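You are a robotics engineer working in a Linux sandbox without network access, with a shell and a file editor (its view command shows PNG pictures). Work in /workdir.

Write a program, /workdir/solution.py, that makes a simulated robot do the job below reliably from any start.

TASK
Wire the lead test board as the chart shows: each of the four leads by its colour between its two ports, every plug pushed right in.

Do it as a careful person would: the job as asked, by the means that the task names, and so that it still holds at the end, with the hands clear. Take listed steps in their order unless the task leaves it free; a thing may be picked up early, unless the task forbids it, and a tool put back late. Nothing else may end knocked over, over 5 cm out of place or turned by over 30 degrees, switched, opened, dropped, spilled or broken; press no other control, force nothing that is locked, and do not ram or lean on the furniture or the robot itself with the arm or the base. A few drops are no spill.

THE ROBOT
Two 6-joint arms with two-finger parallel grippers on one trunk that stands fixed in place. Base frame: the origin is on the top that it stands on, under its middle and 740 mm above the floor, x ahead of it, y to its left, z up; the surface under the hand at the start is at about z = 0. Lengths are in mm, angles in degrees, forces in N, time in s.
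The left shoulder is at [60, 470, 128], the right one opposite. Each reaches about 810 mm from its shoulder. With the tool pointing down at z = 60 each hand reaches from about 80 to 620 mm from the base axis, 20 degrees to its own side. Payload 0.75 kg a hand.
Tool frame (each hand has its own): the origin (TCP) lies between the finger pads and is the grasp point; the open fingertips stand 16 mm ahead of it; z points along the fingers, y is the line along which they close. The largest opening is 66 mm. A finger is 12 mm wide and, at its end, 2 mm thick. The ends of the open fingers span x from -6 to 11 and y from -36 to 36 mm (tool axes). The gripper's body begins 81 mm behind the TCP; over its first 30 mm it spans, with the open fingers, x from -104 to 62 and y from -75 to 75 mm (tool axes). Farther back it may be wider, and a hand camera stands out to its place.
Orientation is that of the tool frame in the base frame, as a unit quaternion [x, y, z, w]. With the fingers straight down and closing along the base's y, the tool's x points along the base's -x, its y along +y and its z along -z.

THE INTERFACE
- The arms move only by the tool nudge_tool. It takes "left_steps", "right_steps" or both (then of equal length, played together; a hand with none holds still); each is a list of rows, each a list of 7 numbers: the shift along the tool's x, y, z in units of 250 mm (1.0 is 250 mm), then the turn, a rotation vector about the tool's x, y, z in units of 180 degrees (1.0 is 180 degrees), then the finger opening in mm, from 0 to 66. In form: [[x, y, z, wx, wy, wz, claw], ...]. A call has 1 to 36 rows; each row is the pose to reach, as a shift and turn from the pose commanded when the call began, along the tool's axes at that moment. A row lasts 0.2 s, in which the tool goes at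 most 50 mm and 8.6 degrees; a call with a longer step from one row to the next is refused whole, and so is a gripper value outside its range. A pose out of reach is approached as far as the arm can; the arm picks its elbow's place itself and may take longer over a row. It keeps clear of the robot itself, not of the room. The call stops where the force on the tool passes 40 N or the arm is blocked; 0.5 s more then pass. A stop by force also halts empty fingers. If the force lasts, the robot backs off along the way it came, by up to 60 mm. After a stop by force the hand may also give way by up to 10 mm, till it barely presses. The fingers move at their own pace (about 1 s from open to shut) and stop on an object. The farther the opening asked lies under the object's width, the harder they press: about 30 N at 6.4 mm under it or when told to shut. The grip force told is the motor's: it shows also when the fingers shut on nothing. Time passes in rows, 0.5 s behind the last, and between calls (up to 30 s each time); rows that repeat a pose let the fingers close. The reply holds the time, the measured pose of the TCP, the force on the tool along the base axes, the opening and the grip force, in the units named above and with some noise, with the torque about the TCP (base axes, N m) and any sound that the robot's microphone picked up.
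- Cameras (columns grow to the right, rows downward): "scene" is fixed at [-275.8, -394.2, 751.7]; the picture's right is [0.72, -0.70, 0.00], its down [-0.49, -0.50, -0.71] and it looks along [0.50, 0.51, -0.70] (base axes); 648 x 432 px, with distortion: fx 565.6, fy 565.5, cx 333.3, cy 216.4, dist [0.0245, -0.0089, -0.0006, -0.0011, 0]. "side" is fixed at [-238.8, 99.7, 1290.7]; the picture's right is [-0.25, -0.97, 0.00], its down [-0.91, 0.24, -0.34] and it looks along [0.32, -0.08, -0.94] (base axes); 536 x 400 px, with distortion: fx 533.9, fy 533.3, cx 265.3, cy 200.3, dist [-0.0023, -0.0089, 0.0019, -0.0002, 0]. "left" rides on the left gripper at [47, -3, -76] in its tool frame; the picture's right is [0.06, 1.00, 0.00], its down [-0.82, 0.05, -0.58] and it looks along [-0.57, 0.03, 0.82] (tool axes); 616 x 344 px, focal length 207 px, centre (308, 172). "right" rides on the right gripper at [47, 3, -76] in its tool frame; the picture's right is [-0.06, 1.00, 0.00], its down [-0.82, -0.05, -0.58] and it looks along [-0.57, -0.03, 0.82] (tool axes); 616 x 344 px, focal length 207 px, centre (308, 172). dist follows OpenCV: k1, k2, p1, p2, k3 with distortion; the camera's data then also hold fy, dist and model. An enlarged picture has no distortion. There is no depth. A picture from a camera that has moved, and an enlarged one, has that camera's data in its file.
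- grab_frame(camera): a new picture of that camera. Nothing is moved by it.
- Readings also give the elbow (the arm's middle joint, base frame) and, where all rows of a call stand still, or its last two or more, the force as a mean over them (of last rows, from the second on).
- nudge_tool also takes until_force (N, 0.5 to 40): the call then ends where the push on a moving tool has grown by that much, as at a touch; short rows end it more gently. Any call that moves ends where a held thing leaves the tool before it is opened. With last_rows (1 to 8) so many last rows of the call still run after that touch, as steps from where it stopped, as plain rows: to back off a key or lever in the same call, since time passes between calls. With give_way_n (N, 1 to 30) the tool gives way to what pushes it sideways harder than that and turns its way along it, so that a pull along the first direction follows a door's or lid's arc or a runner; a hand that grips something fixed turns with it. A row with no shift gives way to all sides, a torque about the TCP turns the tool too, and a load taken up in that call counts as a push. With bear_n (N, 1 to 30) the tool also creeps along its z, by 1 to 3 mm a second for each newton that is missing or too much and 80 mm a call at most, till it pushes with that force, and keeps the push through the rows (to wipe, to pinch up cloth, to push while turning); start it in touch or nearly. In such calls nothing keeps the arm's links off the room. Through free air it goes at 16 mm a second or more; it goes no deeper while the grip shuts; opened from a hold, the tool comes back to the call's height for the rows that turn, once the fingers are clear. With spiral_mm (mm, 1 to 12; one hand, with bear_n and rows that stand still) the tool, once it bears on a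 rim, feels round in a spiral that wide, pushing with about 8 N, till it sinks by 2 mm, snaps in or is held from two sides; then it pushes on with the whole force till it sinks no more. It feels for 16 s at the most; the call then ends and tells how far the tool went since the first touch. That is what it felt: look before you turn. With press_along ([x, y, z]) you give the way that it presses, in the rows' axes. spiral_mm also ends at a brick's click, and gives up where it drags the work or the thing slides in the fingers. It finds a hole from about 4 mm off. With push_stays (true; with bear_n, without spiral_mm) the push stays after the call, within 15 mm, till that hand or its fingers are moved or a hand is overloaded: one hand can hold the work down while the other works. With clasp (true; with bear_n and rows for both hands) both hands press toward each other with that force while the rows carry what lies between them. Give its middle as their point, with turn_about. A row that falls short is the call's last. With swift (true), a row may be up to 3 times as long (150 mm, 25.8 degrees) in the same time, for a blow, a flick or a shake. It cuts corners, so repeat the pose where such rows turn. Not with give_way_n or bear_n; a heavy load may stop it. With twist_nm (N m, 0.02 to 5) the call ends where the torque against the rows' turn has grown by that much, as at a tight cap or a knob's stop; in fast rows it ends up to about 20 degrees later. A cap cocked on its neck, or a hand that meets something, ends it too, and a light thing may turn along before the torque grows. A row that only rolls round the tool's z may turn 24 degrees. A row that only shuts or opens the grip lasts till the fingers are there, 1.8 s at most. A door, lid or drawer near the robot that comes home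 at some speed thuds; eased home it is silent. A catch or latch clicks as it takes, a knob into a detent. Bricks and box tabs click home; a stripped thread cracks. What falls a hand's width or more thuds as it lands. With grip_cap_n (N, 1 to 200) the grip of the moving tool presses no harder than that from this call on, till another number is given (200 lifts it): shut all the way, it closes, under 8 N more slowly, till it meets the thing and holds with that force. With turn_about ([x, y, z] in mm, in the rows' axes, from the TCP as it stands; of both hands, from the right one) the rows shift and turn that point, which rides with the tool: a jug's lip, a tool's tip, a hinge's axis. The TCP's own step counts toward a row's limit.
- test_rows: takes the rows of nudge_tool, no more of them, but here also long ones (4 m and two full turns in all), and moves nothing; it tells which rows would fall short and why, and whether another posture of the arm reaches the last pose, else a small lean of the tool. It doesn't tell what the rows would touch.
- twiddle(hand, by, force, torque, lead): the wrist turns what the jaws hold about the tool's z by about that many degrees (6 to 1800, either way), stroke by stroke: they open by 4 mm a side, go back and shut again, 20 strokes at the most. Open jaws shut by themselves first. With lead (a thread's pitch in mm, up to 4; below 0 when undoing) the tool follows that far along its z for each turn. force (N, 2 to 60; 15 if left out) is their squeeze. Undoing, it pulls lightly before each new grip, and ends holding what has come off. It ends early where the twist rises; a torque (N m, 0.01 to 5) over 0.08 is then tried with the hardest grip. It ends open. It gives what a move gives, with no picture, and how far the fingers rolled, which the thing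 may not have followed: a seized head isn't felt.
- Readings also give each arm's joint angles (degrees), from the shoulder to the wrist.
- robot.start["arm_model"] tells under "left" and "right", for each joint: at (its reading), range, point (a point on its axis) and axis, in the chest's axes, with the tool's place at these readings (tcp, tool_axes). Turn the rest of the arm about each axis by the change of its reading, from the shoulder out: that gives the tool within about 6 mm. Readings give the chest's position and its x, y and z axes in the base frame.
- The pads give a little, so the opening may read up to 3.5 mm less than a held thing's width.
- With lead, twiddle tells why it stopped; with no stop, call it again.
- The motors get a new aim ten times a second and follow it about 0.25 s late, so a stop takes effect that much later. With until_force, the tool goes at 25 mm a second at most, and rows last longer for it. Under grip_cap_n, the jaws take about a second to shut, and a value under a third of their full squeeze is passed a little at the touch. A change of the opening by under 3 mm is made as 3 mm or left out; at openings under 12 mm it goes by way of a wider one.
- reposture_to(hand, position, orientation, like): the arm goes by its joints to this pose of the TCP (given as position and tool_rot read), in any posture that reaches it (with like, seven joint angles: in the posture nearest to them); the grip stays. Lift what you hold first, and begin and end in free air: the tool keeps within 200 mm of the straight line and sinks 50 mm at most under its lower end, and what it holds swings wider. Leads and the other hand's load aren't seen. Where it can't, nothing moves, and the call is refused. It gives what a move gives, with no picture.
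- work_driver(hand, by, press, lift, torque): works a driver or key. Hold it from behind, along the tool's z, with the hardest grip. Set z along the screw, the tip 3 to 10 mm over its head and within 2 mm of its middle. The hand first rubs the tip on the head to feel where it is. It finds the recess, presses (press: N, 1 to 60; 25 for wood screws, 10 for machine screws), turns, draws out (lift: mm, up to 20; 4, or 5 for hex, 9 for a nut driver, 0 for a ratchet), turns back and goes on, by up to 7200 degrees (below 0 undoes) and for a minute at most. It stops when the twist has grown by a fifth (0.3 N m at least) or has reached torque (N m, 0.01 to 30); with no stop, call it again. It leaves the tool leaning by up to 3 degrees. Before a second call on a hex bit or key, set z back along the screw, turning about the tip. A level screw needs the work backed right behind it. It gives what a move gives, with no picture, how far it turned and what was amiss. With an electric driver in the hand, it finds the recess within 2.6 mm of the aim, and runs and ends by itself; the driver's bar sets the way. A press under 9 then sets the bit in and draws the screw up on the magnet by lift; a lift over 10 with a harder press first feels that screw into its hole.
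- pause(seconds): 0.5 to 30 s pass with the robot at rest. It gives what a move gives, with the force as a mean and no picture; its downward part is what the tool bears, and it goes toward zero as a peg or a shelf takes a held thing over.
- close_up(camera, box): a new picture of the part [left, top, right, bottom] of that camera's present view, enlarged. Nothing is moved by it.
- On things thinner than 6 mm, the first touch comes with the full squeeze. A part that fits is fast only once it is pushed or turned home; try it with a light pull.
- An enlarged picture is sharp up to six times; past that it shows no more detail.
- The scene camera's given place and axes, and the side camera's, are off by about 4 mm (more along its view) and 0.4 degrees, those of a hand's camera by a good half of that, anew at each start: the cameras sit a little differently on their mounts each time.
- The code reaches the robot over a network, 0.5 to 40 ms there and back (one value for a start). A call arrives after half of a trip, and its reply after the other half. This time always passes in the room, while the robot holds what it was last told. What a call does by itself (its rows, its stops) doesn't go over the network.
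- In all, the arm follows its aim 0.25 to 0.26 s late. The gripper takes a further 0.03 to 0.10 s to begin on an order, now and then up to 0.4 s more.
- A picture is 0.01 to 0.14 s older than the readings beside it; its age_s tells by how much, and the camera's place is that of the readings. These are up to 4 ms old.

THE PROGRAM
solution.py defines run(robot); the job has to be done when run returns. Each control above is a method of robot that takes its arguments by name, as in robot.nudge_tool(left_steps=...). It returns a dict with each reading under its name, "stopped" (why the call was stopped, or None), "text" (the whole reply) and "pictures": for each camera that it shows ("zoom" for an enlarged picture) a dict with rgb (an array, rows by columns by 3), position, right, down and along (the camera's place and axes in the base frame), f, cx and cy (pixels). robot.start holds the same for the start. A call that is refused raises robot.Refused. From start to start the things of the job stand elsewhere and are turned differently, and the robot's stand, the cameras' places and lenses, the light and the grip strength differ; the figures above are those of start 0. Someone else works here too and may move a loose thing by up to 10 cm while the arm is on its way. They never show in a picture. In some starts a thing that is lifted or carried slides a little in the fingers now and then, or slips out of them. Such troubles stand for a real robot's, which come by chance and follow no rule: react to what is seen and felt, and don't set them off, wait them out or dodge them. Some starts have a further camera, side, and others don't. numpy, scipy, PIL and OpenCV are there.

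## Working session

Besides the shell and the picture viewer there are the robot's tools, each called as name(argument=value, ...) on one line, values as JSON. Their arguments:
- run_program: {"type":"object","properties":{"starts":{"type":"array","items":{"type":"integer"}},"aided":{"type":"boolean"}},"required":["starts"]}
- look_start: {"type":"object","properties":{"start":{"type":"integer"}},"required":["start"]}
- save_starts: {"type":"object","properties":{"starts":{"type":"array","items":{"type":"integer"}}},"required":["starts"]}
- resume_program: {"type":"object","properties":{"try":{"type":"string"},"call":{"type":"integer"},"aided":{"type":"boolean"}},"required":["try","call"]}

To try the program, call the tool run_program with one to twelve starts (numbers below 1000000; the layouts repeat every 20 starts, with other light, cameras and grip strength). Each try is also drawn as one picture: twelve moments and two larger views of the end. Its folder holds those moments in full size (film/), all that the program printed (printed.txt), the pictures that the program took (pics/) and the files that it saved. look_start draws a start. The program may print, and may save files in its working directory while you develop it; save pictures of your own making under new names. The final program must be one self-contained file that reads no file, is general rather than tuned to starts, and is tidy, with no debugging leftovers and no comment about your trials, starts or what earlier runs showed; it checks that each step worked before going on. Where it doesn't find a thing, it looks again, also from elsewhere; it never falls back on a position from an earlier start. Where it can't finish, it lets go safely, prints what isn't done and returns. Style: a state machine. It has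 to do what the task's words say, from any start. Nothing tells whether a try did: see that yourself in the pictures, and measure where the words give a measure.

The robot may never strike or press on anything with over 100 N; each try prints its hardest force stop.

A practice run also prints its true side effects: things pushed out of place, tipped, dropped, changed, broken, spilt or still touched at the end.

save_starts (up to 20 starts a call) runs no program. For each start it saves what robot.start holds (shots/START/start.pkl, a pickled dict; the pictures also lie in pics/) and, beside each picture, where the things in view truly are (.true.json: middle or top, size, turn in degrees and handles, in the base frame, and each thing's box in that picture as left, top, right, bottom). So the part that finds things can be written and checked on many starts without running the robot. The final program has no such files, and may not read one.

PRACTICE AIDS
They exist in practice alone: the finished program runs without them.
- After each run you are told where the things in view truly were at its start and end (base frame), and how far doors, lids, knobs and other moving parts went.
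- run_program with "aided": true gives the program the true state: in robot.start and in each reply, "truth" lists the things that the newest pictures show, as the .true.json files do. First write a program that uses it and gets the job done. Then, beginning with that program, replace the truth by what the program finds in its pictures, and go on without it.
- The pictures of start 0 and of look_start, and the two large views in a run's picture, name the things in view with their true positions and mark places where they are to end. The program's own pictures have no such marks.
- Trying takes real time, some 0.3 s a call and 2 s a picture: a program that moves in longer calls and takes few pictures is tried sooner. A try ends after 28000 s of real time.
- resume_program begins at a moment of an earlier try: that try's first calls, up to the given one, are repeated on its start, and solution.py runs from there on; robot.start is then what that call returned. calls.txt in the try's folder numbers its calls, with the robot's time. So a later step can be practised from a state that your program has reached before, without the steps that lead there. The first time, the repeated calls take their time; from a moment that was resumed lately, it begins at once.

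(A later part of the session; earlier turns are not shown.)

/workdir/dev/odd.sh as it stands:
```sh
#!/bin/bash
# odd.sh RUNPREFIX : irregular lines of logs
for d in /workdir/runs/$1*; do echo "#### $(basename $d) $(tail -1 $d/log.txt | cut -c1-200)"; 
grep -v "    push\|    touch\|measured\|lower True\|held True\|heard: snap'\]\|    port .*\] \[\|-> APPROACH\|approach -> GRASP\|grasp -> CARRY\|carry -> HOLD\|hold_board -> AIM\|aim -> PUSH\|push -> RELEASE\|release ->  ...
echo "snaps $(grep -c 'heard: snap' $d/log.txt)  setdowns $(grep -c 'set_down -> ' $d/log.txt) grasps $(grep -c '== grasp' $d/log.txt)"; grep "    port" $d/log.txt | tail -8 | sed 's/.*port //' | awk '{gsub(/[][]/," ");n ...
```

run_program(starts=[500,520,502,504,506,512,517,513,509,519,503,511])

```text
start 500: the program ran to its end; ended at 572 s after 443 calls; force stops 0; side effects: none; picture: runs/033_start500/film.png
truly, at the start (base frame, mm): red lead middle [155.0, -214.0, 10.0]; red wide plug middle [124.0, -73.0, 13.0], turned 4.0 degrees; red narrow plug middle [168.0, -69.0, 13.0], turned 3.0 degrees; yellow lead middle [129.0, 213.0, 10.0]; yellow wide plug middle [116.0, 68.0, 13.0], turned -176.0 degrees; yellow barrel plug middle [160.0, 71.0, 14.0], turned -176.0 degrees; blue lead middle [225.0, 218.0, 10.0]; blue wide plug middle [212.0, 74.0, 13.0], turned -176.0 degrees; blue narrow plug middle [256.0, 76.0, 13.0], turned -177.0 degrees; green lead middle [251.0, -208.0, 10.0]; green jack plug middle [220.0, -63.0, 14.0], turned 4.0 degrees; green jack plug middle [264.0, -61.0, 14.0], turned 4.0 degrees; lead test board middle [250.0, 6.0, 69.0], turned -86.0 degrees; wiring chart middle [544.0, 55.0, 133.0], turned -91.0 degrees; blue polishing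 cloth middle [309.0, 524.0, 18.0], its own corners [[249.0, 597.0, 9.0], [287.0, 515.0, 1.0], [296.0, 469.0, 4.0], [362.0, 604.0, 1.0]], 26% lying open
truly, at the end (base frame, mm): red lead middle [229.0, 201.0, 49.0]; red wide plug middle [298.0, 126.0, 40.0], turned -87.0 degrees; red narrow plug middle [289.0, 279.0, 40.0], turned -81.0 degrees; yellow lead middle [222.0, 129.0, 27.0]; yellow wide plug middle [292.0, 227.0, 40.0], turned -86.0 degrees; yellow barrel plug middle [309.0, -44.0, 40.0], turned -87.0 degrees; blue lead middle [260.0, -32.0, 19.0]; blue wide plug middle [301.0, 72.0, 40.0], turned -87.0 degrees; blue narrow plug middle [319.0, -209.0, 40.0], turned -87.0 degrees; green lead middle [245.0, -224.0, 22.0]; green jack plug middle [315.0, -98.0, 40.0], turned -86.0 degrees; green jack plug middle [325.0, -262.0, 40.0], turned -87.0 degrees; blue polishing cloth middle [309.0, 524.0, 18.0], its own corners [[249.0, 597.0, 9.0], [287.0, 515.0, 1.0], [296.0, 469.0, 4.0], [362.0, 604.0, 1.0]], 26% lying open; purple t-shirt middle [368.0, -568.0, 44.0], its own corners (two of the hem, then the upper outer ends) [[462.0, -560.0, 4.0], [358.0, -587.0, 2.0], [449.0, -439.0, 12.0], [437.0, -627.0, 1.0]], the middle of its top edge [258.0, -536.0, 4.0], 12% lying open; lead test board middle [251.0, 6.0, 69.0], turned -86.0 degrees
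All eight plugs are in as the chart shows.

start 520: the program ran to its end; ended at 643 s after 501 calls; force stops 0; side effects: none; picture: runs/033_start520/film.png
truly, at the start (base frame, mm): red lead middle [155.0, -214.0, 10.0]; red wide plug middle [124.0, -73.0, 13.0], turned 4.0 degrees; red narrow plug middle [168.0, -69.0, 13.0], turned 3.0 degrees; yellow lead middle [129.0, 213.0, 10.0]; yellow wide plug middle [116.0, 68.0, 13.0], turned -176.0 degrees; yellow barrel plug middle [160.0, 71.0, 14.0], turned -176.0 degrees; blue lead middle [225.0, 218.0, 10.0]; blue wide plug middle [212.0, 74.0, 13.0], turned -176.0 degrees; blue narrow plug middle [256.0, 76.0, 13.0], turned -177.0 degrees; green lead middle [251.0, -208.0, 10.0]; green jack plug middle [220.0, -63.0, 14.0], turned 4.0 degrees; green jack plug middle [264.0, -61.0, 14.0], turned 4.0 degrees; lead test board middle [250.0, 6.0, 69.0], turned -86.0 degrees; wiring chart middle [544.0, 55.0, 133.0], turned -91.0 degrees; blue polishing cloth middle [309.0, 524.0, 18.0], its own corners [[249.0, 597.0, 9.0], [287.0, 515.0, 1.0], [296.0, 469.0, 4.0], [362.0, 604.0, 1.0]], 26% lying open
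truly, at the end (base frame, mm): red lead middle [247.0, 244.0, 48.0]; red wide plug middle [298.0, 126.0, 40.0], turned -87.0 degrees; red narrow plug middle [289.0, 280.0, 40.0], turned -85.0 degrees; yellow lead middle [222.0, 129.0, 27.0]; yellow wide plug middle [292.0, 227.0, 40.0], turned -87.0 degrees; yellow barrel plug middle [309.0, -43.0, 40.0], turned -87.0 degrees; blue lead middle [259.0, -32.0, 20.0]; blue wide plug middle [302.0, 72.0, 40.0], turned -86.0 degrees; blue narrow plug middle [320.0, -208.0, 40.0], turned -87.0 degrees; green lead middle [246.0, -223.0, 22.0]; green jack plug middle [315.0, -98.0, 40.0], turned -86.0 degrees; green jack plug middle [326.0, -262.0, 40.0], turned -87.0 degrees; blue polishing cloth middle [309.0, 524.0, 18.0], its own corners [[249.0, 597.0, 9.0], [287.0, 515.0, 1.0], [296.0, 469.0, 4.0], [362.0, 604.0, 1.0]], 26% lying open; purple t-shirt middle [368.0, -568.0, 44.0], its own corners (two of the hem, then the upper outer ends) [[462.0, -560.0, 4.0], [358.0, -587.0, 2.0], [449.0, -439.0, 12.0], [437.0, -627.0, 1.0]], the middle of its top edge [258.0, -536.0, 4.0], 12% lying open; lead test board middle [251.0, 6.0, 69.0], turned -86.0 degrees
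All eight plugs are in as the chart shows.

start 502: the program ran to its end; ended at 587 s after 432 calls; force stops 0; side effects: none; picture: runs/033_start502/film.png
truly, at the start (base frame, mm): red lead middle [231.0, -254.0, 10.0]; red wide plug middle [213.0, -110.0, 13.0], turned -2.0 degrees; red narrow plug middle [257.0, -110.0, 13.0], turned -2.0 degrees; yellow lead middle [243.0, 175.0, 10.0]; yellow wide plug middle [217.0, 31.0, 13.0], turned 178.0 degrees; yellow barrel plug middle [261.0, 30.0, 14.0], turned 178.0 degrees; blue lead middle [339.0, 171.0, 10.0]; blue wide plug middle [313.0, 28.0, 13.0], turned 178.0 degrees; blue narrow plug middle [357.0, 26.0, 13.0], turned 178.0 degrees; green lead middle [327.0, -257.0, 10.0]; green jack plug middle [309.0, -109.0, 14.0], turned -2.0 degrees; green jack plug middle [353.0, -111.0, 14.0], turned -2.0 degrees; lead test board middle [345.0, -43.0, 69.0], turned -92.0 degrees; wiring chart middle [632.0, 5.0, 133.0], turned -92.0 degrees; blue polishing cloth middle [408.0, 474.0, 18.0], its own corners [[349.0, 547.0, 9.0], [387.0, 465.0, 1.0], [396.0, 419.0, 4.0], [462.0, 554.0, 1.0]], 26% lying open
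truly, at the end (base frame, mm): red lead middle [278.0, 145.0, 20.0]; red wide plug middle [404.0, 72.0, 40.0], turned -92.0 degrees; red narrow plug middle [409.0, 227.0, 40.0], turned -92.0 degrees; yellow lead middle [329.0, 80.0, 29.0]; yellow wide plug middle [406.0, 173.0, 40.0], turned -92.0 degrees; yellow barrel plug middle [399.0, -98.0, 40.0], turned -92.0 degrees; blue lead middle [351.0, -82.0, 20.0]; blue wide plug middle [402.0, 18.0, 40.0], turned -92.0 degrees; blue narrow plug middle [394.0, -263.0, 40.0], turned -92.0 degrees; green lead middle [320.0, -272.0, 22.0]; green jack plug middle [400.0, -152.0, 40.0], turned -91.0 degrees; green jack plug middle [395.0, -317.0, 40.0], turned -92.0 degrees; blue polishing cloth middle [408.0, 474.0, 18.0], its own corners [[349.0, 547.0, 9.0], [387.0, 465.0, 1.0], [396.0, 419.0, 4.0], [462.0, 554.0, 1.0]], 26% lying open; lead test board middle [346.0, -43.0, 69.0], turned -92.0 degrees; purple t-shirt middle [469.0, -617.0, 44.0], its own corners (two of the hem, then the upper outer ends) [[562.0, -609.0, 4.0], [458.0, -636.0, 2.0], [549.0, -489.0, 12.0], [537.0, -677.0, 1.0]], the middle of its top edge [358.0, -586.0, 4.0], 12% lying open; wiring chart middle [632.0, 5.0, 133.0], turned -92.0 degrees
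All eight plugs are in as the chart shows.

start 504: the program ran to its end; ended at 655 s after 490 calls; force stops 0; side effects: none; picture: runs/033_start504/film.png
truly, at the start (base frame, mm): red lead middle [252.0, -243.0, 10.0]; red wide plug middle [233.0, -100.0, 13.0], turned -1.0 degrees; red narrow plug middle [277.0, -100.0, 13.0], turned -1.0 degrees; yellow lead middle [262.0, 185.0, 10.0]; yellow wide plug middle [237.0, 41.0, 13.0], turned 179.0 degrees; yellow barrel plug middle [280.0, 40.0, 14.0], turned 179.0 degrees; blue lead middle [358.0, 182.0, 10.0]; blue wide plug middle [332.0, 39.0, 13.0], turned 179.0 degrees; blue narrow plug middle [376.0, 38.0, 13.0], turned 179.0 degrees; green lead middle [348.0, -245.0, 10.0]; green jack plug middle [329.0, -98.0, 14.0], turned -1.0 degrees; green jack plug middle [373.0, -99.0, 14.0], turned -1.0 degrees; lead test board middle [365.0, -32.0, 69.0], turned -91.0 degrees; wiring chart middle [645.0, -35.0, 133.0], turned -90.0 degrees; blue polishing cloth middle [409.0, 474.0, 18.0], its own corners [[349.0, 547.0, 9.0], [387.0, 465.0, 1.0], [396.0, 419.0, 4.0], [462.0, 554.0, 1.0]], 26% lying open
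truly, at the end (base frame, mm): red lead middle [297.0, 159.0, 22.0]; red wide plug middle [423.0, 84.0, 40.0], turned -91.0 degrees; red narrow plug middle [427.0, 239.0, 41.0], turned -91.0 degrees; yellow lead middle [355.0, 89.0, 20.0]; yellow wide plug middle [425.0, 185.0, 40.0], turned -92.0 degrees; yellow barrel plug middle [419.0, -86.0, 40.0], turned -92.0 degrees; blue lead middle [373.0, -70.0, 19.0]; blue wide plug middle [421.0, 30.0, 40.0], turned -92.0 degrees; blue narrow plug middle [416.0, -251.0, 40.0], turned -91.0 degrees; green lead middle [343.0, -262.0, 22.0]; green jack plug middle [421.0, -140.0, 40.0], turned -91.0 degrees; green jack plug middle [417.0, -305.0, 40.0], turned -92.0 degrees; blue polishing cloth middle [409.0, 474.0, 18.0], its own corners [[349.0, 547.0, 9.0], [387.0, 465.0, 1.0], [396.0, 419.0, 4.0], [462.0, 554.0, 1.0]], 26% lying open; purple t-shirt middle [468.0, -618.0, 44.0], its own corners (two of the hem, then the upper outer ends) [[562.0, -610.0, 4.0], [458.0, -637.0, 2.0], [549.0, -489.0, 12.0], [537.0, -677.0, 1.0]], the middle of its top edge [358.0, -586.0, 4.0], 12% lying open; lead test board middle [366.0, -32.0, 69.0], turned -91.0 degrees
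All eight plugs are in as the chart shows.

start 506: the program ran to its end; ended at 595 s after 436 calls; force stops 0; side effects: none; picture: runs/033_start506/film.png
truly, at the start (base frame, mm): red lead middle [231.0, -266.0, 10.0]; red wide plug middle [212.0, -122.0, 13.0], turned -1.0 degrees; red narrow plug middle [256.0, -122.0, 13.0], turned -1.0 degrees; yellow lead middle [241.0, 163.0, 10.0]; yellow wide plug middle [215.0, 19.0, 13.0], turned 179.0 degrees; yellow barrel plug middle [259.0, 18.0, 14.0], turned 179.0 degrees; blue lead middle [337.0, 160.0, 10.0]; blue wide plug middle [311.0, 17.0, 13.0], turned 179.0 degrees; blue narrow plug middle [355.0, 15.0, 13.0], turned 179.0 degrees; green lead middle [327.0, -268.0, 10.0]; green jack plug middle [308.0, -121.0, 14.0], turned -1.0 degrees; green jack plug middle [352.0, -122.0, 14.0], turned -1.0 degrees; lead test board middle [344.0, -54.0, 69.0], turned -91.0 degrees; wiring chart middle [637.0, -33.0, 133.0], turned -87.0 degrees
truly, at the end (base frame, mm): red lead middle [277.0, 133.0, 20.0]; red wide plug middle [402.0, 61.0, 40.0], turned -91.0 degrees; red narrow plug middle [406.0, 216.0, 40.0], turned -91.0 degrees; yellow lead middle [329.0, 65.0, 28.0]; yellow wide plug middle [404.0, 162.0, 40.0], turned -91.0 degrees; yellow barrel plug middle [398.0, -109.0, 40.0], turned -92.0 degrees; blue lead middle [348.0, -92.0, 21.0]; blue wide plug middle [401.0, 7.0, 40.0], turned -91.0 degrees; blue narrow plug middle [395.0, -274.0, 40.0], turned -92.0 degrees; green lead middle [314.0, -280.0, 21.0]; green jack plug middle [400.0, -163.0, 40.0], turned -91.0 degrees; green jack plug middle [397.0, -328.0, 40.0], turned -92.0 degrees; blue polishing cloth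 middle [408.0, 474.0, 18.0], its own corners [[349.0, 547.0, 9.0], [387.0, 465.0, 1.0], [396.0, 419.0, 4.0], [462.0, 554.0, 1.0]], 26% lying open; purple t-shirt middle [469.0, -617.0, 44.0], its own corners (two of the hem, then the upper outer ends) [[562.0, -609.0, 4.0], [458.0, -636.0, 2.0], [549.0, -489.0, 12.0], [537.0, -677.0, 1.0]], the middle of its top edge [358.0, -586.0, 4.0], 12% lying open; lead test board middle [345.0, -55.0, 69.0], turned -91.0 degrees
All eight plugs are in as the chart shows.

start 512: the program ran to its end; ended at 508 s after 373 calls; force stops 0; side effects: none; picture: runs/033_start512/film.png
truly, at the start (base frame, mm): red lead middle [232.0, -114.0, 10.0]; red wide plug middle [210.0, 29.0, 13.0], turned 0.0 degrees; red narrow plug middle [254.0, 30.0, 13.0], turned 0.0 degrees; yellow lead middle [232.0, 314.0, 10.0]; yellow wide plug middle [210.0, 170.0, 13.0], turned -180.0 degrees; yellow barrel plug middle [254.0, 170.0, 14.0], turned -180.0 degrees; blue lead middle [328.0, 313.0, 10.0]; blue wide plug middle [306.0, 170.0, 13.0], turned -180.0 degrees; blue narrow plug middle [350.0, 169.0, 13.0], turned 180.0 degrees; green lead middle [328.0, -114.0, 10.0]; green jack plug middle [306.0, 32.0, 14.0], turned 0.0 degrees; green jack plug middle [350.0, 32.0, 14.0], turned 0.0 degrees; purple t-shirt middle [468.0, -468.0, 44.0], its own corners (two of the hem, then the upper outer ends) [[562.0, -460.0, 4.0], [458.0, -487.0, 2.0], [549.0, -339.0, 12.0], [537.0, -527.0, 1.0]], the middle of its top edge [358.0, -436.0, 4.0], 12% lying open; lead test board middle [340.0, 99.0, 69.0], turned -90.0 degrees; wiring chart middle [643.0, 148.0, 133.0], turned -91.0 degrees
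truly, at the end (base frame, mm): red lead middle [334.0, 235.0, 22.0]; red wide plug middle [395.0, 216.0, 41.0], turned -90.0 degrees; red narrow plug middle [396.0, 371.0, 40.0], turned -90.0 degrees; yellow lead middle [335.0, 216.0, 24.0]; yellow wide plug middle [395.0, 317.0, 40.0], turned -90.0 degrees; yellow barrel plug middle [395.0, 46.0, 40.0], turned -90.0 degrees; blue lead middle [361.0, 68.0, 24.0]; blue wide plug middle [395.0, 162.0, 40.0], turned -90.0 degrees; blue narrow plug middle [396.0, -119.0, 40.0], turned -91.0 degrees; green lead middle [323.0, -132.0, 21.0]; green jack plug middle [399.0, -8.0, 40.0], turned -89.0 degrees; green jack plug middle [399.0, -173.0, 40.0], turned -90.0 degrees; blue polishing cloth middle [409.0, 624.0, 18.0], its own corners [[349.0, 697.0, 9.0], [387.0, 615.0, 1.0], [396.0, 569.0, 4.0], [462.0, 704.0, 1.0]], 26% lying open; purple t-shirt middle [468.0, -468.0, 44.0], its own corners (two of the hem, then the upper outer ends) [[562.0, -460.0, 4.0], [458.0, -487.0, 2.0], [549.0, -339.0, 12.0], [537.0, -527.0, 1.0]], the middle of its top edge [358.0, -436.0, 4.0], 12% lying open; lead test board middle [341.0, 99.0, 69.0], turned -90.0 degrees
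All eight plugs are in as the chart shows.

start 517: the program ran to its end; ended at 556 s after 411 calls; force stops 1, the hardest at 40 N; side effects: none; picture: runs/033_start517/film.png
truly, at the start (base frame, mm): red lead middle [254.0, -158.0, 10.0]; red wide plug middle [230.0, -15.0, 13.0], turned 1.0 degrees; red narrow plug middle [274.0, -14.0, 13.0], turned 1.0 degrees; yellow lead middle [248.0, 270.0, 10.0]; yellow wide plug middle [228.0, 126.0, 13.0], turned -179.0 degrees; yellow barrel plug middle [272.0, 126.0, 14.0], turned -179.0 degrees; blue lead middle [344.0, 270.0, 10.0]; blue wide plug middle [324.0, 127.0, 13.0], turned -179.0 degrees; blue narrow plug middle [368.0, 127.0, 13.0], turned -179.0 degrees; green lead middle [350.0, -157.0, 10.0]; green jack plug middle [326.0, -11.0, 14.0], turned 1.0 degrees; green jack plug middle [370.0, -10.0, 14.0], turned 1.0 degrees; lead test board middle [359.0, 57.0, 69.0], turned -89.0 degrees; wiring chart middle [644.0, 78.0, 133.0], turned -92.0 degrees
truly, at the end (base frame, mm): red lead middle [349.0, 194.0, 23.0]; red wide plug middle [413.0, 175.0, 40.0], turned -89.0 degrees; red narrow plug middle [412.0, 330.0, 40.0], turned -90.0 degrees; yellow lead middle [349.0, 175.0, 26.0]; yellow wide plug middle [412.0, 276.0, 40.0], turned -89.0 degrees; yellow barrel plug middle [415.0, 5.0, 40.0], turned -90.0 degrees; blue lead middle [375.0, 27.0, 22.0]; blue wide plug middle [414.0, 121.0, 40.0], turned -89.0 degrees; blue narrow plug middle [418.0, -160.0, 40.0], turned -89.0 degrees; green lead middle [345.0, -175.0, 21.0]; green jack plug middle [419.0, -49.0, 40.0], turned -89.0 degrees; green jack plug middle [422.0, -214.0, 40.0], turned -90.0 degrees; blue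 polishing cloth middle [408.0, 574.0, 18.0], its own corners [[349.0, 647.0, 9.0], [387.0, 565.0, 1.0], [396.0, 519.0, 4.0], [462.0, 654.0, 1.0]], 26% lying open; purple t-shirt middle [468.0, -517.0, 44.0], its own corners (two of the hem, then the upper outer ends) [[562.0, -509.0, 4.0], [458.0, -536.0, 2.0], [549.0, -389.0, 12.0], [537.0, -577.0, 1.0]], the middle of its top edge [358.0, -486.0, 4.0], 12% lying open; lead test board middle [360.0, 57.0, 69.0], turned -89.0 degrees; picking mat middle [235.0, 405.0, -236.0], turned -90.0 degrees
All eight plugs are in as the chart shows.

start 513: the program ran to its end; ended at 578 s after 444 calls; force stops 0; side effects: none; picture: runs/033_start513/film.png
truly, at the start (base frame, mm): red lead middle [212.0, -239.0, 10.0]; red wide plug middle [195.0, -95.0, 13.0], turned -2.0 degrees; red narrow plug middle [239.0, -96.0, 13.0], turned -2.0 degrees; yellow lead middle [227.0, 189.0, 10.0]; yellow wide plug middle [200.0, 46.0, 13.0], turned 178.0 degrees; yellow barrel plug middle [244.0, 44.0, 14.0], turned 178.0 degrees; blue lead middle [323.0, 185.0, 10.0]; blue wide plug middle [296.0, 42.0, 13.0], turned 178.0 degrees; blue narrow plug middle [340.0, 40.0, 13.0], turned 178.0 degrees; green lead middle [308.0, -243.0, 10.0]; green jack plug middle [291.0, -95.0, 14.0], turned -2.0 degrees; green jack plug middle [335.0, -97.0, 14.0], turned -2.0 degrees; lead test board middle [328.0, -29.0, 69.0], turned -92.0 degrees; wiring chart middle [636.0, -59.0, 133.0], turned -89.0 degrees; blue polishing cloth middle [409.0, 474.0, 18.0], its own corners [[349.0, 547.0, 9.0], [387.0, 465.0, 1.0], [396.0, 419.0, 4.0], [462.0, 554.0, 1.0]], 26% lying open
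truly, at the end (base frame, mm): red lead middle [304.0, 115.0, 21.0]; red wide plug middle [387.0, 86.0, 40.0], turned -92.0 degrees; red narrow plug middle [393.0, 241.0, 40.0], turned -93.0 degrees; yellow lead middle [322.0, 89.0, 23.0]; yellow wide plug middle [391.0, 186.0, 40.0], turned -91.0 degrees; yellow barrel plug middle [381.0, -84.0, 40.0], turned -93.0 degrees; blue lead middle [334.0, -67.0, 20.0]; blue wide plug middle [385.0, 32.0, 40.0], turned -92.0 degrees; blue narrow plug middle [376.0, -249.0, 40.0], turned -93.0 degrees; green lead middle [302.0, -259.0, 23.0]; green jack plug middle [383.0, -139.0, 40.0], turned -91.0 degrees; green jack plug middle [377.0, -303.0, 40.0], turned -93.0 degrees; blue polishing cloth middle [409.0, 474.0, 18.0], its own corners [[349.0, 547.0, 9.0], [387.0, 465.0, 1.0], [396.0, 419.0, 4.0], [462.0, 554.0, 1.0]], 26% lying open; lead test board middle [328.0, -29.0, 69.0], turned -92.0 degrees; purple t-shirt middle [468.0, -618.0, 44.0], its own corners (two of the hem, then the upper outer ends) [[562.0, -610.0, 4.0], [458.0, -637.0, 2.0], [549.0, -489.0, 12.0], [537.0, -677.0, 1.0]], the middle of its top edge [358.0, -586.0, 4.0], 12% lying open
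All eight plugs are in as the chart shows.

start 509: the program ran to its end; ended at 554 s after 418 calls; force stops 0; side effects: none; picture: runs/033_start509/film.png
truly, at the start (base frame, mm): red lead middle [250.0, -254.0, 10.0]; red wide plug middle [229.0, -110.0, 13.0], turned -1.0 degrees; red narrow plug middle [273.0, -110.0, 13.0], turned -1.0 degrees; yellow lead middle [254.0, 175.0, 10.0]; yellow wide plug middle [231.0, 31.0, 13.0], turned 179.0 degrees; yellow barrel plug middle [275.0, 30.0, 14.0], turned 179.0 degrees; blue lead middle [351.0, 173.0, 10.0]; blue wide plug middle [327.0, 30.0, 13.0], turned 179.0 degrees; blue narrow plug middle [371.0, 29.0, 13.0], turned 179.0 degrees; green lead middle [346.0, -255.0, 10.0]; green jack plug middle [325.0, -108.0, 14.0], turned -1.0 degrees; green jack plug middle [369.0, -108.0, 14.0], turned -1.0 degrees; lead test board middle [360.0, -41.0, 69.0], turned -91.0 degrees; wiring chart middle [645.0, -35.0, 133.0], turned -90.0 degrees; blue polishing cloth middle [409.0, 474.0, 18.0], its own corners [[349.0, 547.0, 9.0], [387.0, 465.0, 1.0], [396.0, 419.0, 4.0], [462.0, 554.0, 1.0]], 26% lying open
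truly, at the end (base frame, mm): red lead middle [334.0, 99.0, 25.0]; red wide plug middle [417.0, 75.0, 40.0], turned -91.0 degrees; red narrow plug middle [419.0, 230.0, 40.0], turned -90.0 degrees; yellow lead middle [346.0, 81.0, 22.0]; yellow wide plug middle [418.0, 177.0, 40.0], turned -91.0 degrees; yellow barrel plug middle [415.0, -95.0, 40.0], turned -91.0 degrees; blue lead middle [368.0, -79.0, 20.0]; blue wide plug middle [416.0, 21.0, 40.0], turned -91.0 degrees; blue narrow plug middle [414.0, -260.0, 40.0], turned -91.0 degrees; green lead middle [341.0, -269.0, 22.0]; green jack plug middle [418.0, -149.0, 40.0], turned -90.0 degrees; green jack plug middle [416.0, -314.0, 40.0], turned -91.0 degrees; blue polishing cloth middle [409.0, 474.0, 18.0], its own corners [[349.0, 547.0, 9.0], [387.0, 465.0, 1.0], [396.0, 419.0, 4.0], [462.0, 554.0, 1.0]], 26% lying open; purple t-shirt middle [468.0, -618.0, 44.0], its own corners (two of the hem, then the upper outer ends) [[562.0, -610.0, 4.0], [458.0, -637.0, 2.0], [549.0, -489.0, 12.0], [537.0, -677.0, 1.0]], the middle of its top edge [358.0, -586.0, 4.0], 12% lying open; lead test board middle [361.0, -41.0, 69.0], turned -91.0 degrees
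All eight plugs are in as the chart shows.

start 519: the program ran to its end; ended at 539 s after 408 calls; force stops 0; side effects: none; picture: runs/033_start519/film.png
truly, at the start (base frame, mm): red lead middle [188.0, -216.0, 10.0]; red wide plug middle [165.0, -73.0, 13.0], turned 0.0 degrees; red narrow plug middle [209.0, -71.0, 13.0], turned 0.0 degrees; yellow lead middle [185.0, 213.0, 10.0]; yellow wide plug middle [164.0, 69.0, 13.0], turned -180.0 degrees; yellow barrel plug middle [208.0, 69.0, 14.0], turned -180.0 degrees; blue lead middle [281.0, 213.0, 10.0]; blue wide plug middle [260.0, 69.0, 13.0], turned -180.0 degrees; blue narrow plug middle [304.0, 69.0, 13.0], turned -180.0 degrees; green lead middle [284.0, -215.0, 10.0]; green jack plug middle [261.0, -68.0, 14.0], turned 0.0 degrees; green jack plug middle [305.0, -68.0, 14.0], turned 0.0 degrees; lead test board middle [294.0, -1.0, 69.0], turned -90.0 degrees; wiring chart middle [593.0, 2.0, 133.0], turned -89.0 degrees; blue polishing cloth middle [359.0, 524.0, 18.0], its own corners [[299.0, 597.0, 9.0], [337.0, 515.0, 1.0], [346.0, 469.0, 4.0], [412.0, 604.0, 1.0]], 26% lying open
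truly, at the end (base frame, mm): red lead middle [257.0, 150.0, 23.0]; red wide plug middle [349.0, 116.0, 41.0], turned -90.0 degrees; red narrow plug middle [348.0, 271.0, 40.0], turned -90.0 degrees; yellow lead middle [285.0, 116.0, 22.0]; yellow wide plug middle [348.0, 217.0, 40.0], turned -89.0 degrees; yellow barrel plug middle [350.0, -54.0, 40.0], turned -90.0 degrees; blue lead middle [302.0, -39.0, 20.0]; blue wide plug middle [349.0, 63.0, 40.0], turned -90.0 degrees; blue narrow plug middle [352.0, -219.0, 40.0], turned -90.0 degrees; green lead middle [279.0, -229.0, 22.0]; green jack plug middle [353.0, -108.0, 40.0], turned -89.0 degrees; green jack plug middle [355.0, -273.0, 40.0], turned -90.0 degrees; blue polishing cloth middle [359.0, 524.0, 18.0], its own corners [[299.0, 597.0, 9.0], [337.0, 515.0, 1.0], [346.0, 469.0, 4.0], [412.0, 604.0, 1.0]], 26% lying open; purple t-shirt middle [418.0, -568.0, 44.0], its own corners (two of the hem, then the upper outer ends) [[512.0, -560.0, 4.0], [408.0, -587.0, 2.0], [499.0, -439.0, 12.0], [487.0, -627.0, 1.0]], the middle of its top edge [308.0, -536.0, 4.0], 12% lying open; lead test board middle [295.0, -1.0, 69.0], turned -90.0 degrees
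All eight plugs are in as the chart shows.

start 503: the program ran to its end; ended at 520 s after 385 calls; force stops 0; side effects: none; picture: runs/033_start503/film.png
truly, at the start (base frame, mm): red lead middle [255.0, -99.0, 10.0]; red wide plug middle [232.0, 44.0, 13.0], turned 0.0 degrees; red narrow plug middle [277.0, 45.0, 13.0], turned 0.0 degrees; yellow lead middle [254.0, 329.0, 10.0]; yellow wide plug middle [232.0, 185.0, 13.0], turned -180.0 degrees; yellow barrel plug middle [276.0, 185.0, 14.0], turned -180.0 degrees; blue lead middle [350.0, 328.0, 10.0]; blue wide plug middle [328.0, 185.0, 13.0], turned -180.0 degrees; blue narrow plug middle [372.0, 184.0, 13.0], turned -180.0 degrees; green lead middle [351.0, -99.0, 10.0]; green jack plug middle [328.0, 47.0, 14.0], turned 0.0 degrees; green jack plug middle [372.0, 47.0, 14.0], turned 0.0 degrees; lead test board middle [362.0, 115.0, 69.0], turned -90.0 degrees; wiring chart middle [642.0, 123.0, 133.0], turned -88.0 degrees
truly, at the end (base frame, mm): red lead middle [355.0, 250.0, 28.0]; red wide plug middle [417.0, 232.0, 41.0], turned -90.0 degrees; red narrow plug middle [418.0, 386.0, 40.0], turned -89.0 degrees; yellow lead middle [349.0, 238.0, 22.0]; yellow wide plug middle [417.0, 333.0, 40.0], turned -90.0 degrees; yellow barrel plug middle [418.0, 62.0, 40.0], turned -90.0 degrees; blue lead middle [369.0, 86.0, 23.0]; blue wide plug middle [418.0, 178.0, 40.0], turned -89.0 degrees; blue narrow plug middle [419.0, -103.0, 40.0], turned -90.0 degrees; green lead middle [344.0, -116.0, 22.0]; green jack plug middle [421.0, 8.0, 40.0], turned -89.0 degrees; green jack plug middle [422.0, -157.0, 40.0], turned -90.0 degrees; blue polishing cloth middle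 [408.0, 624.0, 18.0], its own corners [[349.0, 697.0, 9.0], [387.0, 615.0, 1.0], [396.0, 569.0, 4.0], [462.0, 704.0, 1.0]], 26% lying open; purple t-shirt middle [468.0, -467.0, 44.0], its own corners (two of the hem, then the upper outer ends) [[562.0, -459.0, 4.0], [458.0, -486.0, 2.0], [549.0, -339.0, 12.0], [537.0, -527.0, 1.0]], the middle of its top edge [358.0, -436.0, 4.0], 12% lying open; lead test board middle [363.0, 115.0, 69.0], turned -90.0 degrees
All eight plugs are in as the chart shows.

start 511: the program ran to its end; ended at 666 s after 516 calls; force stops 0; side effects: none; picture: runs/033_start511/film.png
truly, at the start (base frame, mm): red lead middle [241.0, -175.0, 10.0]; red wide plug middle [218.0, -32.0, 13.0], turned 1.0 degrees; red narrow plug middle [262.0, -31.0, 13.0], turned 1.0 degrees; yellow lead middle [236.0, 253.0, 10.0]; yellow wide plug middle [216.0, 109.0, 13.0], turned -179.0 degrees; yellow barrel plug middle [260.0, 109.0, 14.0], turned -179.0 degrees; blue lead middle [333.0, 253.0, 10.0]; blue wide plug middle [312.0, 110.0, 13.0], turned -179.0 degrees; blue narrow plug middle [356.0, 109.0, 13.0], turned -179.0 degrees; green lead middle [337.0, -174.0, 10.0]; green jack plug middle [313.0, -28.0, 14.0], turned 1.0 degrees; green jack plug middle [357.0, -27.0, 14.0], turned 1.0 degrees; lead test board middle [347.0, 40.0, 69.0], turned -89.0 degrees; wiring chart middle [642.0, 86.0, 133.0], turned -89.0 degrees
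truly, at the end (base frame, mm): red lead middle [312.0, 182.0, 26.0]; red wide plug middle [401.0, 157.0, 41.0], turned -89.0 degrees; red narrow plug middle [400.0, 312.0, 40.0], turned -89.0 degrees; yellow lead middle [328.0, 161.0, 23.0]; yellow wide plug middle [400.0, 258.0, 40.0], turned -90.0 degrees; yellow barrel plug middle [403.0, -13.0, 40.0], turned -90.0 degrees; blue lead middle [362.0, -5.0, 20.0]; blue wide plug middle [402.0, 104.0, 40.0], turned -90.0 degrees; blue narrow plug middle [405.0, -178.0, 40.0], turned -90.0 degrees; green lead middle [319.0, -185.0, 21.0]; green jack plug middle [407.0, -67.0, 40.0], turned -89.0 degrees; green jack plug middle [409.0, -232.0, 40.0], turned -90.0 degrees; blue polishing cloth middle [408.0, 574.0, 18.0], its own corners [[349.0, 647.0, 9.0], [387.0, 565.0, 1.0], [396.0, 519.0, 4.0], [462.0, 654.0, 1.0]], 26% lying open; purple t-shirt middle [468.0, -517.0, 44.0], its own corners (two of the hem, then the upper outer ends) [[562.0, -509.0, 4.0], [458.0, -536.0, 2.0], [549.0, -389.0, 12.0], [537.0, -577.0, 1.0]], the middle of its top edge [358.0, -486.0, 4.0], 12% lying open; lead test board middle [348.0, 40.0, 69.0], turned -89.0 degrees
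All eight plugs are in as the chart shows.
```

```bash
cd /workdir/dev; ./odd.sh 033 150 | grep -v "== survey" | head -150
```

```text
#### 033_start500 [443] cpu 29.75 {'approach METER IN': 4, 'set down METER IN': 2}
[41]     board right None
[78]     board right None
[133]     board right None
[179] == approach -> CHOOSE  t=234.7
[225]     board left None
[319]     board right None
[365] == approach -> CHOOSE  t=478.9
[372]     lower False [-0.87 -3.22  5.41]
snaps 8  setdowns 4 grasps 12
0.4/1/-1 0.6/2/0 -0.6/2/-0 -0.7/2/-0 -0.4/1/0 -0.3/1/-0 0.6/1/-1 0.3/0/-0 
#### 033_start502 [432] cpu 30.31 {'approach METER IN': 5, 'detour METER IN': 2, 'set down METER IN': 2}
[40]     board right None
[161] == approach -> CHOOSE  t=218.2
[301]     board right None
[317]     board right None
[359] == approach -> CHOOSE  t=489.6
[362]     board right None
[372]     board right None
[383] == approach -> CHOOSE  t=524.9
snaps 8  setdowns 5 grasps 13
-0.3/0/-1 0.3/0/-0 -0.5/1/0 -0.6/2/-0 -0.2/1/0 -0.1/1/-0 0.6/0/-1 0.5/0/-0 
#### 033_start503 [385] cpu 26.92 {}
[41]     board right None
[159] == approach -> CHOOSE  t=220.2
[212]     board left None
[319] == approach -> CHOOSE  t=427.1
[322]     board left None
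snaps 8  setdowns 1 grasps 9
0.2/0/1 -0.2/1/-1 -0.2/2/0 -0.0/4/0 -0.0/1/0 0.5/0/0 0.6/-0/-0 0.6/0/-0 
#### 033_start504 [490] cpu 32.86 {'approach METER IN': 5, 'detour METER IN': 2, 'set down METER IN': 2}
[40]     board right None
[173] == approach -> CHOOSE  t=234.4
[174]     move short left [-0.01 -1.64 12.68]
[313]     board right None
[329]     board right None
[345]     move short left [-79.25 -36.86  46.67]
[345] == carry -> SET_DOWN  t=469.8
[347] == choose -> SURVEY POWER PACK OUT A t=473.9
[393]     board left None
[394] == approach -> CHOOSE  t=531.1
[397]     board right None
[407]     board right None
[418] == approach -> CHOOSE  t=567.7
snaps 8  setdowns 6 grasps 14
0.2/1/-1 0.5/2/-0 -0.1/1/0 -0.3/1/-1 0.1/1/-0 -0.0/1/0 0.6/0/-0 0.2/0/-0 
#### 033_start506 [436] cpu 28.91 {'approach METER IN': 4, 'detour METER IN': 2, 'set down METER IN': 2}
[41]     board right None
[79]     board right None
[138]     board right None
[171] == approach -> CHOOSE  t=234.6
[300]     board right None
[363] == approach -> CHOOSE  t=496.2
[375]     board right None
[377]     board right None
snaps 8  setdowns 4 grasps 12
-0.2/1/-0 0.2/1/0 -0.3/2/-0 -0.1/1/0 -0.0/0/-1 -0.0/1/0 0.4/0/-0 0.7/0/-0 
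#### 033_start509 [418] cpu 28.49 {}
[171] == approach -> CHOOSE  t=228.8
snaps 8  setdowns 4 grasps 12
-0.3/1/-1 0.2/0/-0 0.3/1/-1 0.3/2/0 0.4/0/0 0.1/1/-0 0.9/-1/-1 0.8/0/-1 
#### 033_start511 [516] cpu 31.42 {'stroke PHONE DOCK AUDIO': 8, 'set down SPEAKER POWER': 2, 'stroke SPEAKER POWER': 16}
[42]     board right None
[79]     board right None
[222] == aim -> SET_DOWN  t=286.9
[273] == approach -> CHOOSE  t=354.2
[281]     lower False [ 2.51 -2.17  3.44]
[429]     board right None
snaps 8  setdowns 5 grasps 13
0.3/0/0 0.0/1/-1 0.1/3/0 -0.0/2/-1 0.1/1/-0 0.5/0/1 0.6/0/-0 0.9/0/-0 
#### 033_start512 [373] cpu 28.07 {'approach SPEAKER POWER': 4}
[40]     board right None
[126] == approach -> CHOOSE  t=176.3
[132] == approach -> CHOOSE  t=186.5
[177] == approach -> CHOOSE  t=246.3
[322] == approach -> CHOOSE  t=433.3
[325]     board left None
snaps 8  setdowns 1 grasps 9
0.1/0/0 -0.1/1/0 0.2/3/-0 0.0/2/0 0.1/1/0 0.2/2/-0 0.6/0/-1 0.9/1/-1 
#### 033_start513 [444] cpu 27.59 {'stroke METER IN': 8}
[40]     board right None
[169] == approach -> CHOOSE  t=227.0
[317]     board right None
snaps 8  setdowns 3 grasps 11
0.5/0/-0 0.7/1/1 0.0/2/-0 0.1/2/1 0.4/1/0 0.5/1/-0 0.8/0/-1 1.1/1/-1 
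#### 033_start517 [411] cpu 29.65 {'approach SPEAKER POWER': 4, 'set down SPEAKER POWER': 2}
[41]     board right None
[77]     board right None
[129] == approach -> CHOOSE  t=179.4
[156]     board right None
[185] == approach -> CHOOSE  t=259.2
[307]     board right None
[356] == approach -> CHOOSE  t=479.7
[359]     board left None
snaps 8  setdowns 3 grasps 11
0.1/-0/-0 0.2/1/0 0.1/3/0 0.1/2/0 0.3/1/-0 0.4/1/0 0.7/0/0 1.0/0/-0 
#### 033_start519 [408] cpu 26.87 {}
[163] == approach -> CHOOSE  t=220.1
[214]     board left None
snaps 8  setdowns 3 grasps 11
0.1/1/0 0.4/0/-0 -0.1/4/0 0.0/2/-0 0.3/1/-0 0.3/0/0 0.5/0/-0 0.8/1/-1 
#### 033_start520 [501] cpu 35.03 {'approach POWER PACK OUT A': 4, 'set down POWER PACK OUT A': 2}
[75] == check_seat -> HOLD_BOARD  t=96.8
[79] == hold_board -> PUSH_HOME [ 93.52 -97.32  85.71] F [ 2.7 -5.5 21.8] t=104.7
[91] == push_home -> RELEASE  t=119.1
[131] == push -> AIM  t=170.9
[213] == approach -> CHOOSE  t=278.9
[261]     board left None
[362]     lower False [ 0.3  -3.38  5.11]
[408] == approach -> CHOOSE  t=534.3
[450] == inspect -> CHECK_SEAT  t=589.0
[464] == grasp -> HOLD_BOARD w 15.8 grip 32.9 t=600.6
[469]   robot:  ['heard: pop']
snaps 9  setdowns 4 grasps 13
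-0.4/2/-0 0.0/1/1 0.3/2/-0 0.2/2/-0 0.2/0/0 -0.1/1/-1 0.8/-0/-1 0.6/0/-1 
```

```bash
cd /workdir/dev; cat endcheck.py; cat endmont.py; cat odd.sh
```

```text
import numpy as np,sys
# order: red wide, red narrow, yellow wide, yellow barrel, blue wide, blue narrow, jack AUDIO, jack AUX ; board
D={
300:([298,127,289,281,292,227,309,-43,301,73,320,-208,316,-97,326,-261],[251,6]),
301:([364,119,363,273,363,220,366,-51,365,65,368,-216,370,-105,372,-270],[311,1]),
302:([404,72,409,227,407,173,399,-98,402,18,394,-263,400,-152,395,-317],[346,-43]),
303:([417,232,418,387,417,332,418,62,418,178,419,-103,421,8,422,-157],[363,115]),
304:([423,84,427,239,425,184,419,-86,422,30,416,-251,421,-140,418,-305],[366,-32]),
305:([344,107,342,261,342,208,347,-63,344,53,350,-228,351,-118,353,-282],[291,-11]),
306:([402,61,406,216,404,162,398,-109,401,7,395,-274,400,-163,396,-328],[345,-55]),
307:([359,126,362,280,361,227,356,-44,358,73,353,-209,358,-98,355,-263],[302,10]),
308:([344,108,343,263,343,209,346,-62,345,54,348,-227,350,-116,352,-281],[291,-10]),
309:([417,76,419,231,418,177,416,-94,416,22,414,-259,418,-148,417,-313],[361,-40]),
310:([358,120,357,275,357,220,360,-50,358,66,362,-215,364,-104,365,-269],[305,2]),
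311:([401,157,400,311,400,258,403,-13,402,103,405,-177,407,-67,409,-232],[348,39]),
}
Y=np.array([117.1,272.3,218.3,-53,63.1,-218.2,-107,-272.2])
X=np.array([54.3,55.3,54.3,54.9,54.3,55.3,57.9,57.9])
def check(D):
  for k,(p,b) in D.items():
    p=np.array(p,float).reshape(8,2)-b
    yaws=np.radians(np.arange(-6,6,0.01))
    def f(a):
        c,s=np.cos(a),np.sin(a); return np.c_[c*p[:,0]+s*p[:,1],-s*p[:,0]+c*p[:,1]]
    a=min(yaws,key=lambda a:np.var(f(a)[:,0]-X))
    q=f(a); print(k,'yaw %.1f'%np.degrees(a),'dx',np.round(q[:,0]-X,1),'max dy %.1f'%np.abs(q[:,1]-Y).max())
if __name__=='__main__': check(D)
import sys,glob,cv2,numpy as np
def mont(dirs,out):
    rows=[]
    for d in dirs:
        z=sorted(glob.glob(d+'/pics/*_zoom.png'),key=lambda s:int(s.split('/')[-1].split('_')[0]))[-4:]
        ims=[cv2.resize(cv2.imread(f),(400,224),interpolation=cv2.INTER_AREA)[::-1,::-1].copy() for f in z]
        cv2.putText(ims[0],d.split('start')[-1],(4,20),0,0.7,(0,255,255),2)
        rows.append(np.hstack(ims))
    cv2.imwrite(out,np.vstack(rows))
ds=sorted(glob.glob('runs/'+sys.argv[1]+'_*'))
mont(ds[:6],'v/a.png'); 
if ds[6:]: mont(ds[6:],'v/b.png')
#!/bin/bash
# odd.sh RUNPREFIX : irregular lines of logs
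for d in /workdir/runs/$1*; do echo "#### $(basename $d) $(tail -1 $d/log.txt | cut -c1-200)"; 
grep -v "    push\|    touch\|measured\|lower True\|held True\|heard: snap'\]\|    port .*\] \[\|-> APPROACH\|approach -> GRASP\|grasp -> CARRY\|carry -> HOLD\|hold_board -> AIM\|aim -> PUSH\|push -> RELEASE\|release -> CHECK\|check_seat -> CHOOSE\|find_board -> CAL\|calibrate -> READ\|read_chart -> SUR\|finish -> DONE\|^\[[0-9]*\] cpu\|choose -> INSPECT\|inspect -> FINISH\|set_down -> CHOOSE\|grasp -> SET_DOWN" $d/log.txt | cut -c1-${2:-170}; 
echo "snaps $(grep -c 'heard: snap' $d/log.txt)  setdowns $(grep -c 'set_down -> ' $d/log.txt) grasps $(grep -c '== grasp' $d/log.txt)"; grep "    port" $d/log.txt | tail -8 | sed 's/.*port //' | awk '{gsub(/[][]/," ");n=NF; printf "%.1f/%.0f/%.0f ",$(n-6),$(n-2),$(n-1)}'; echo; done
```

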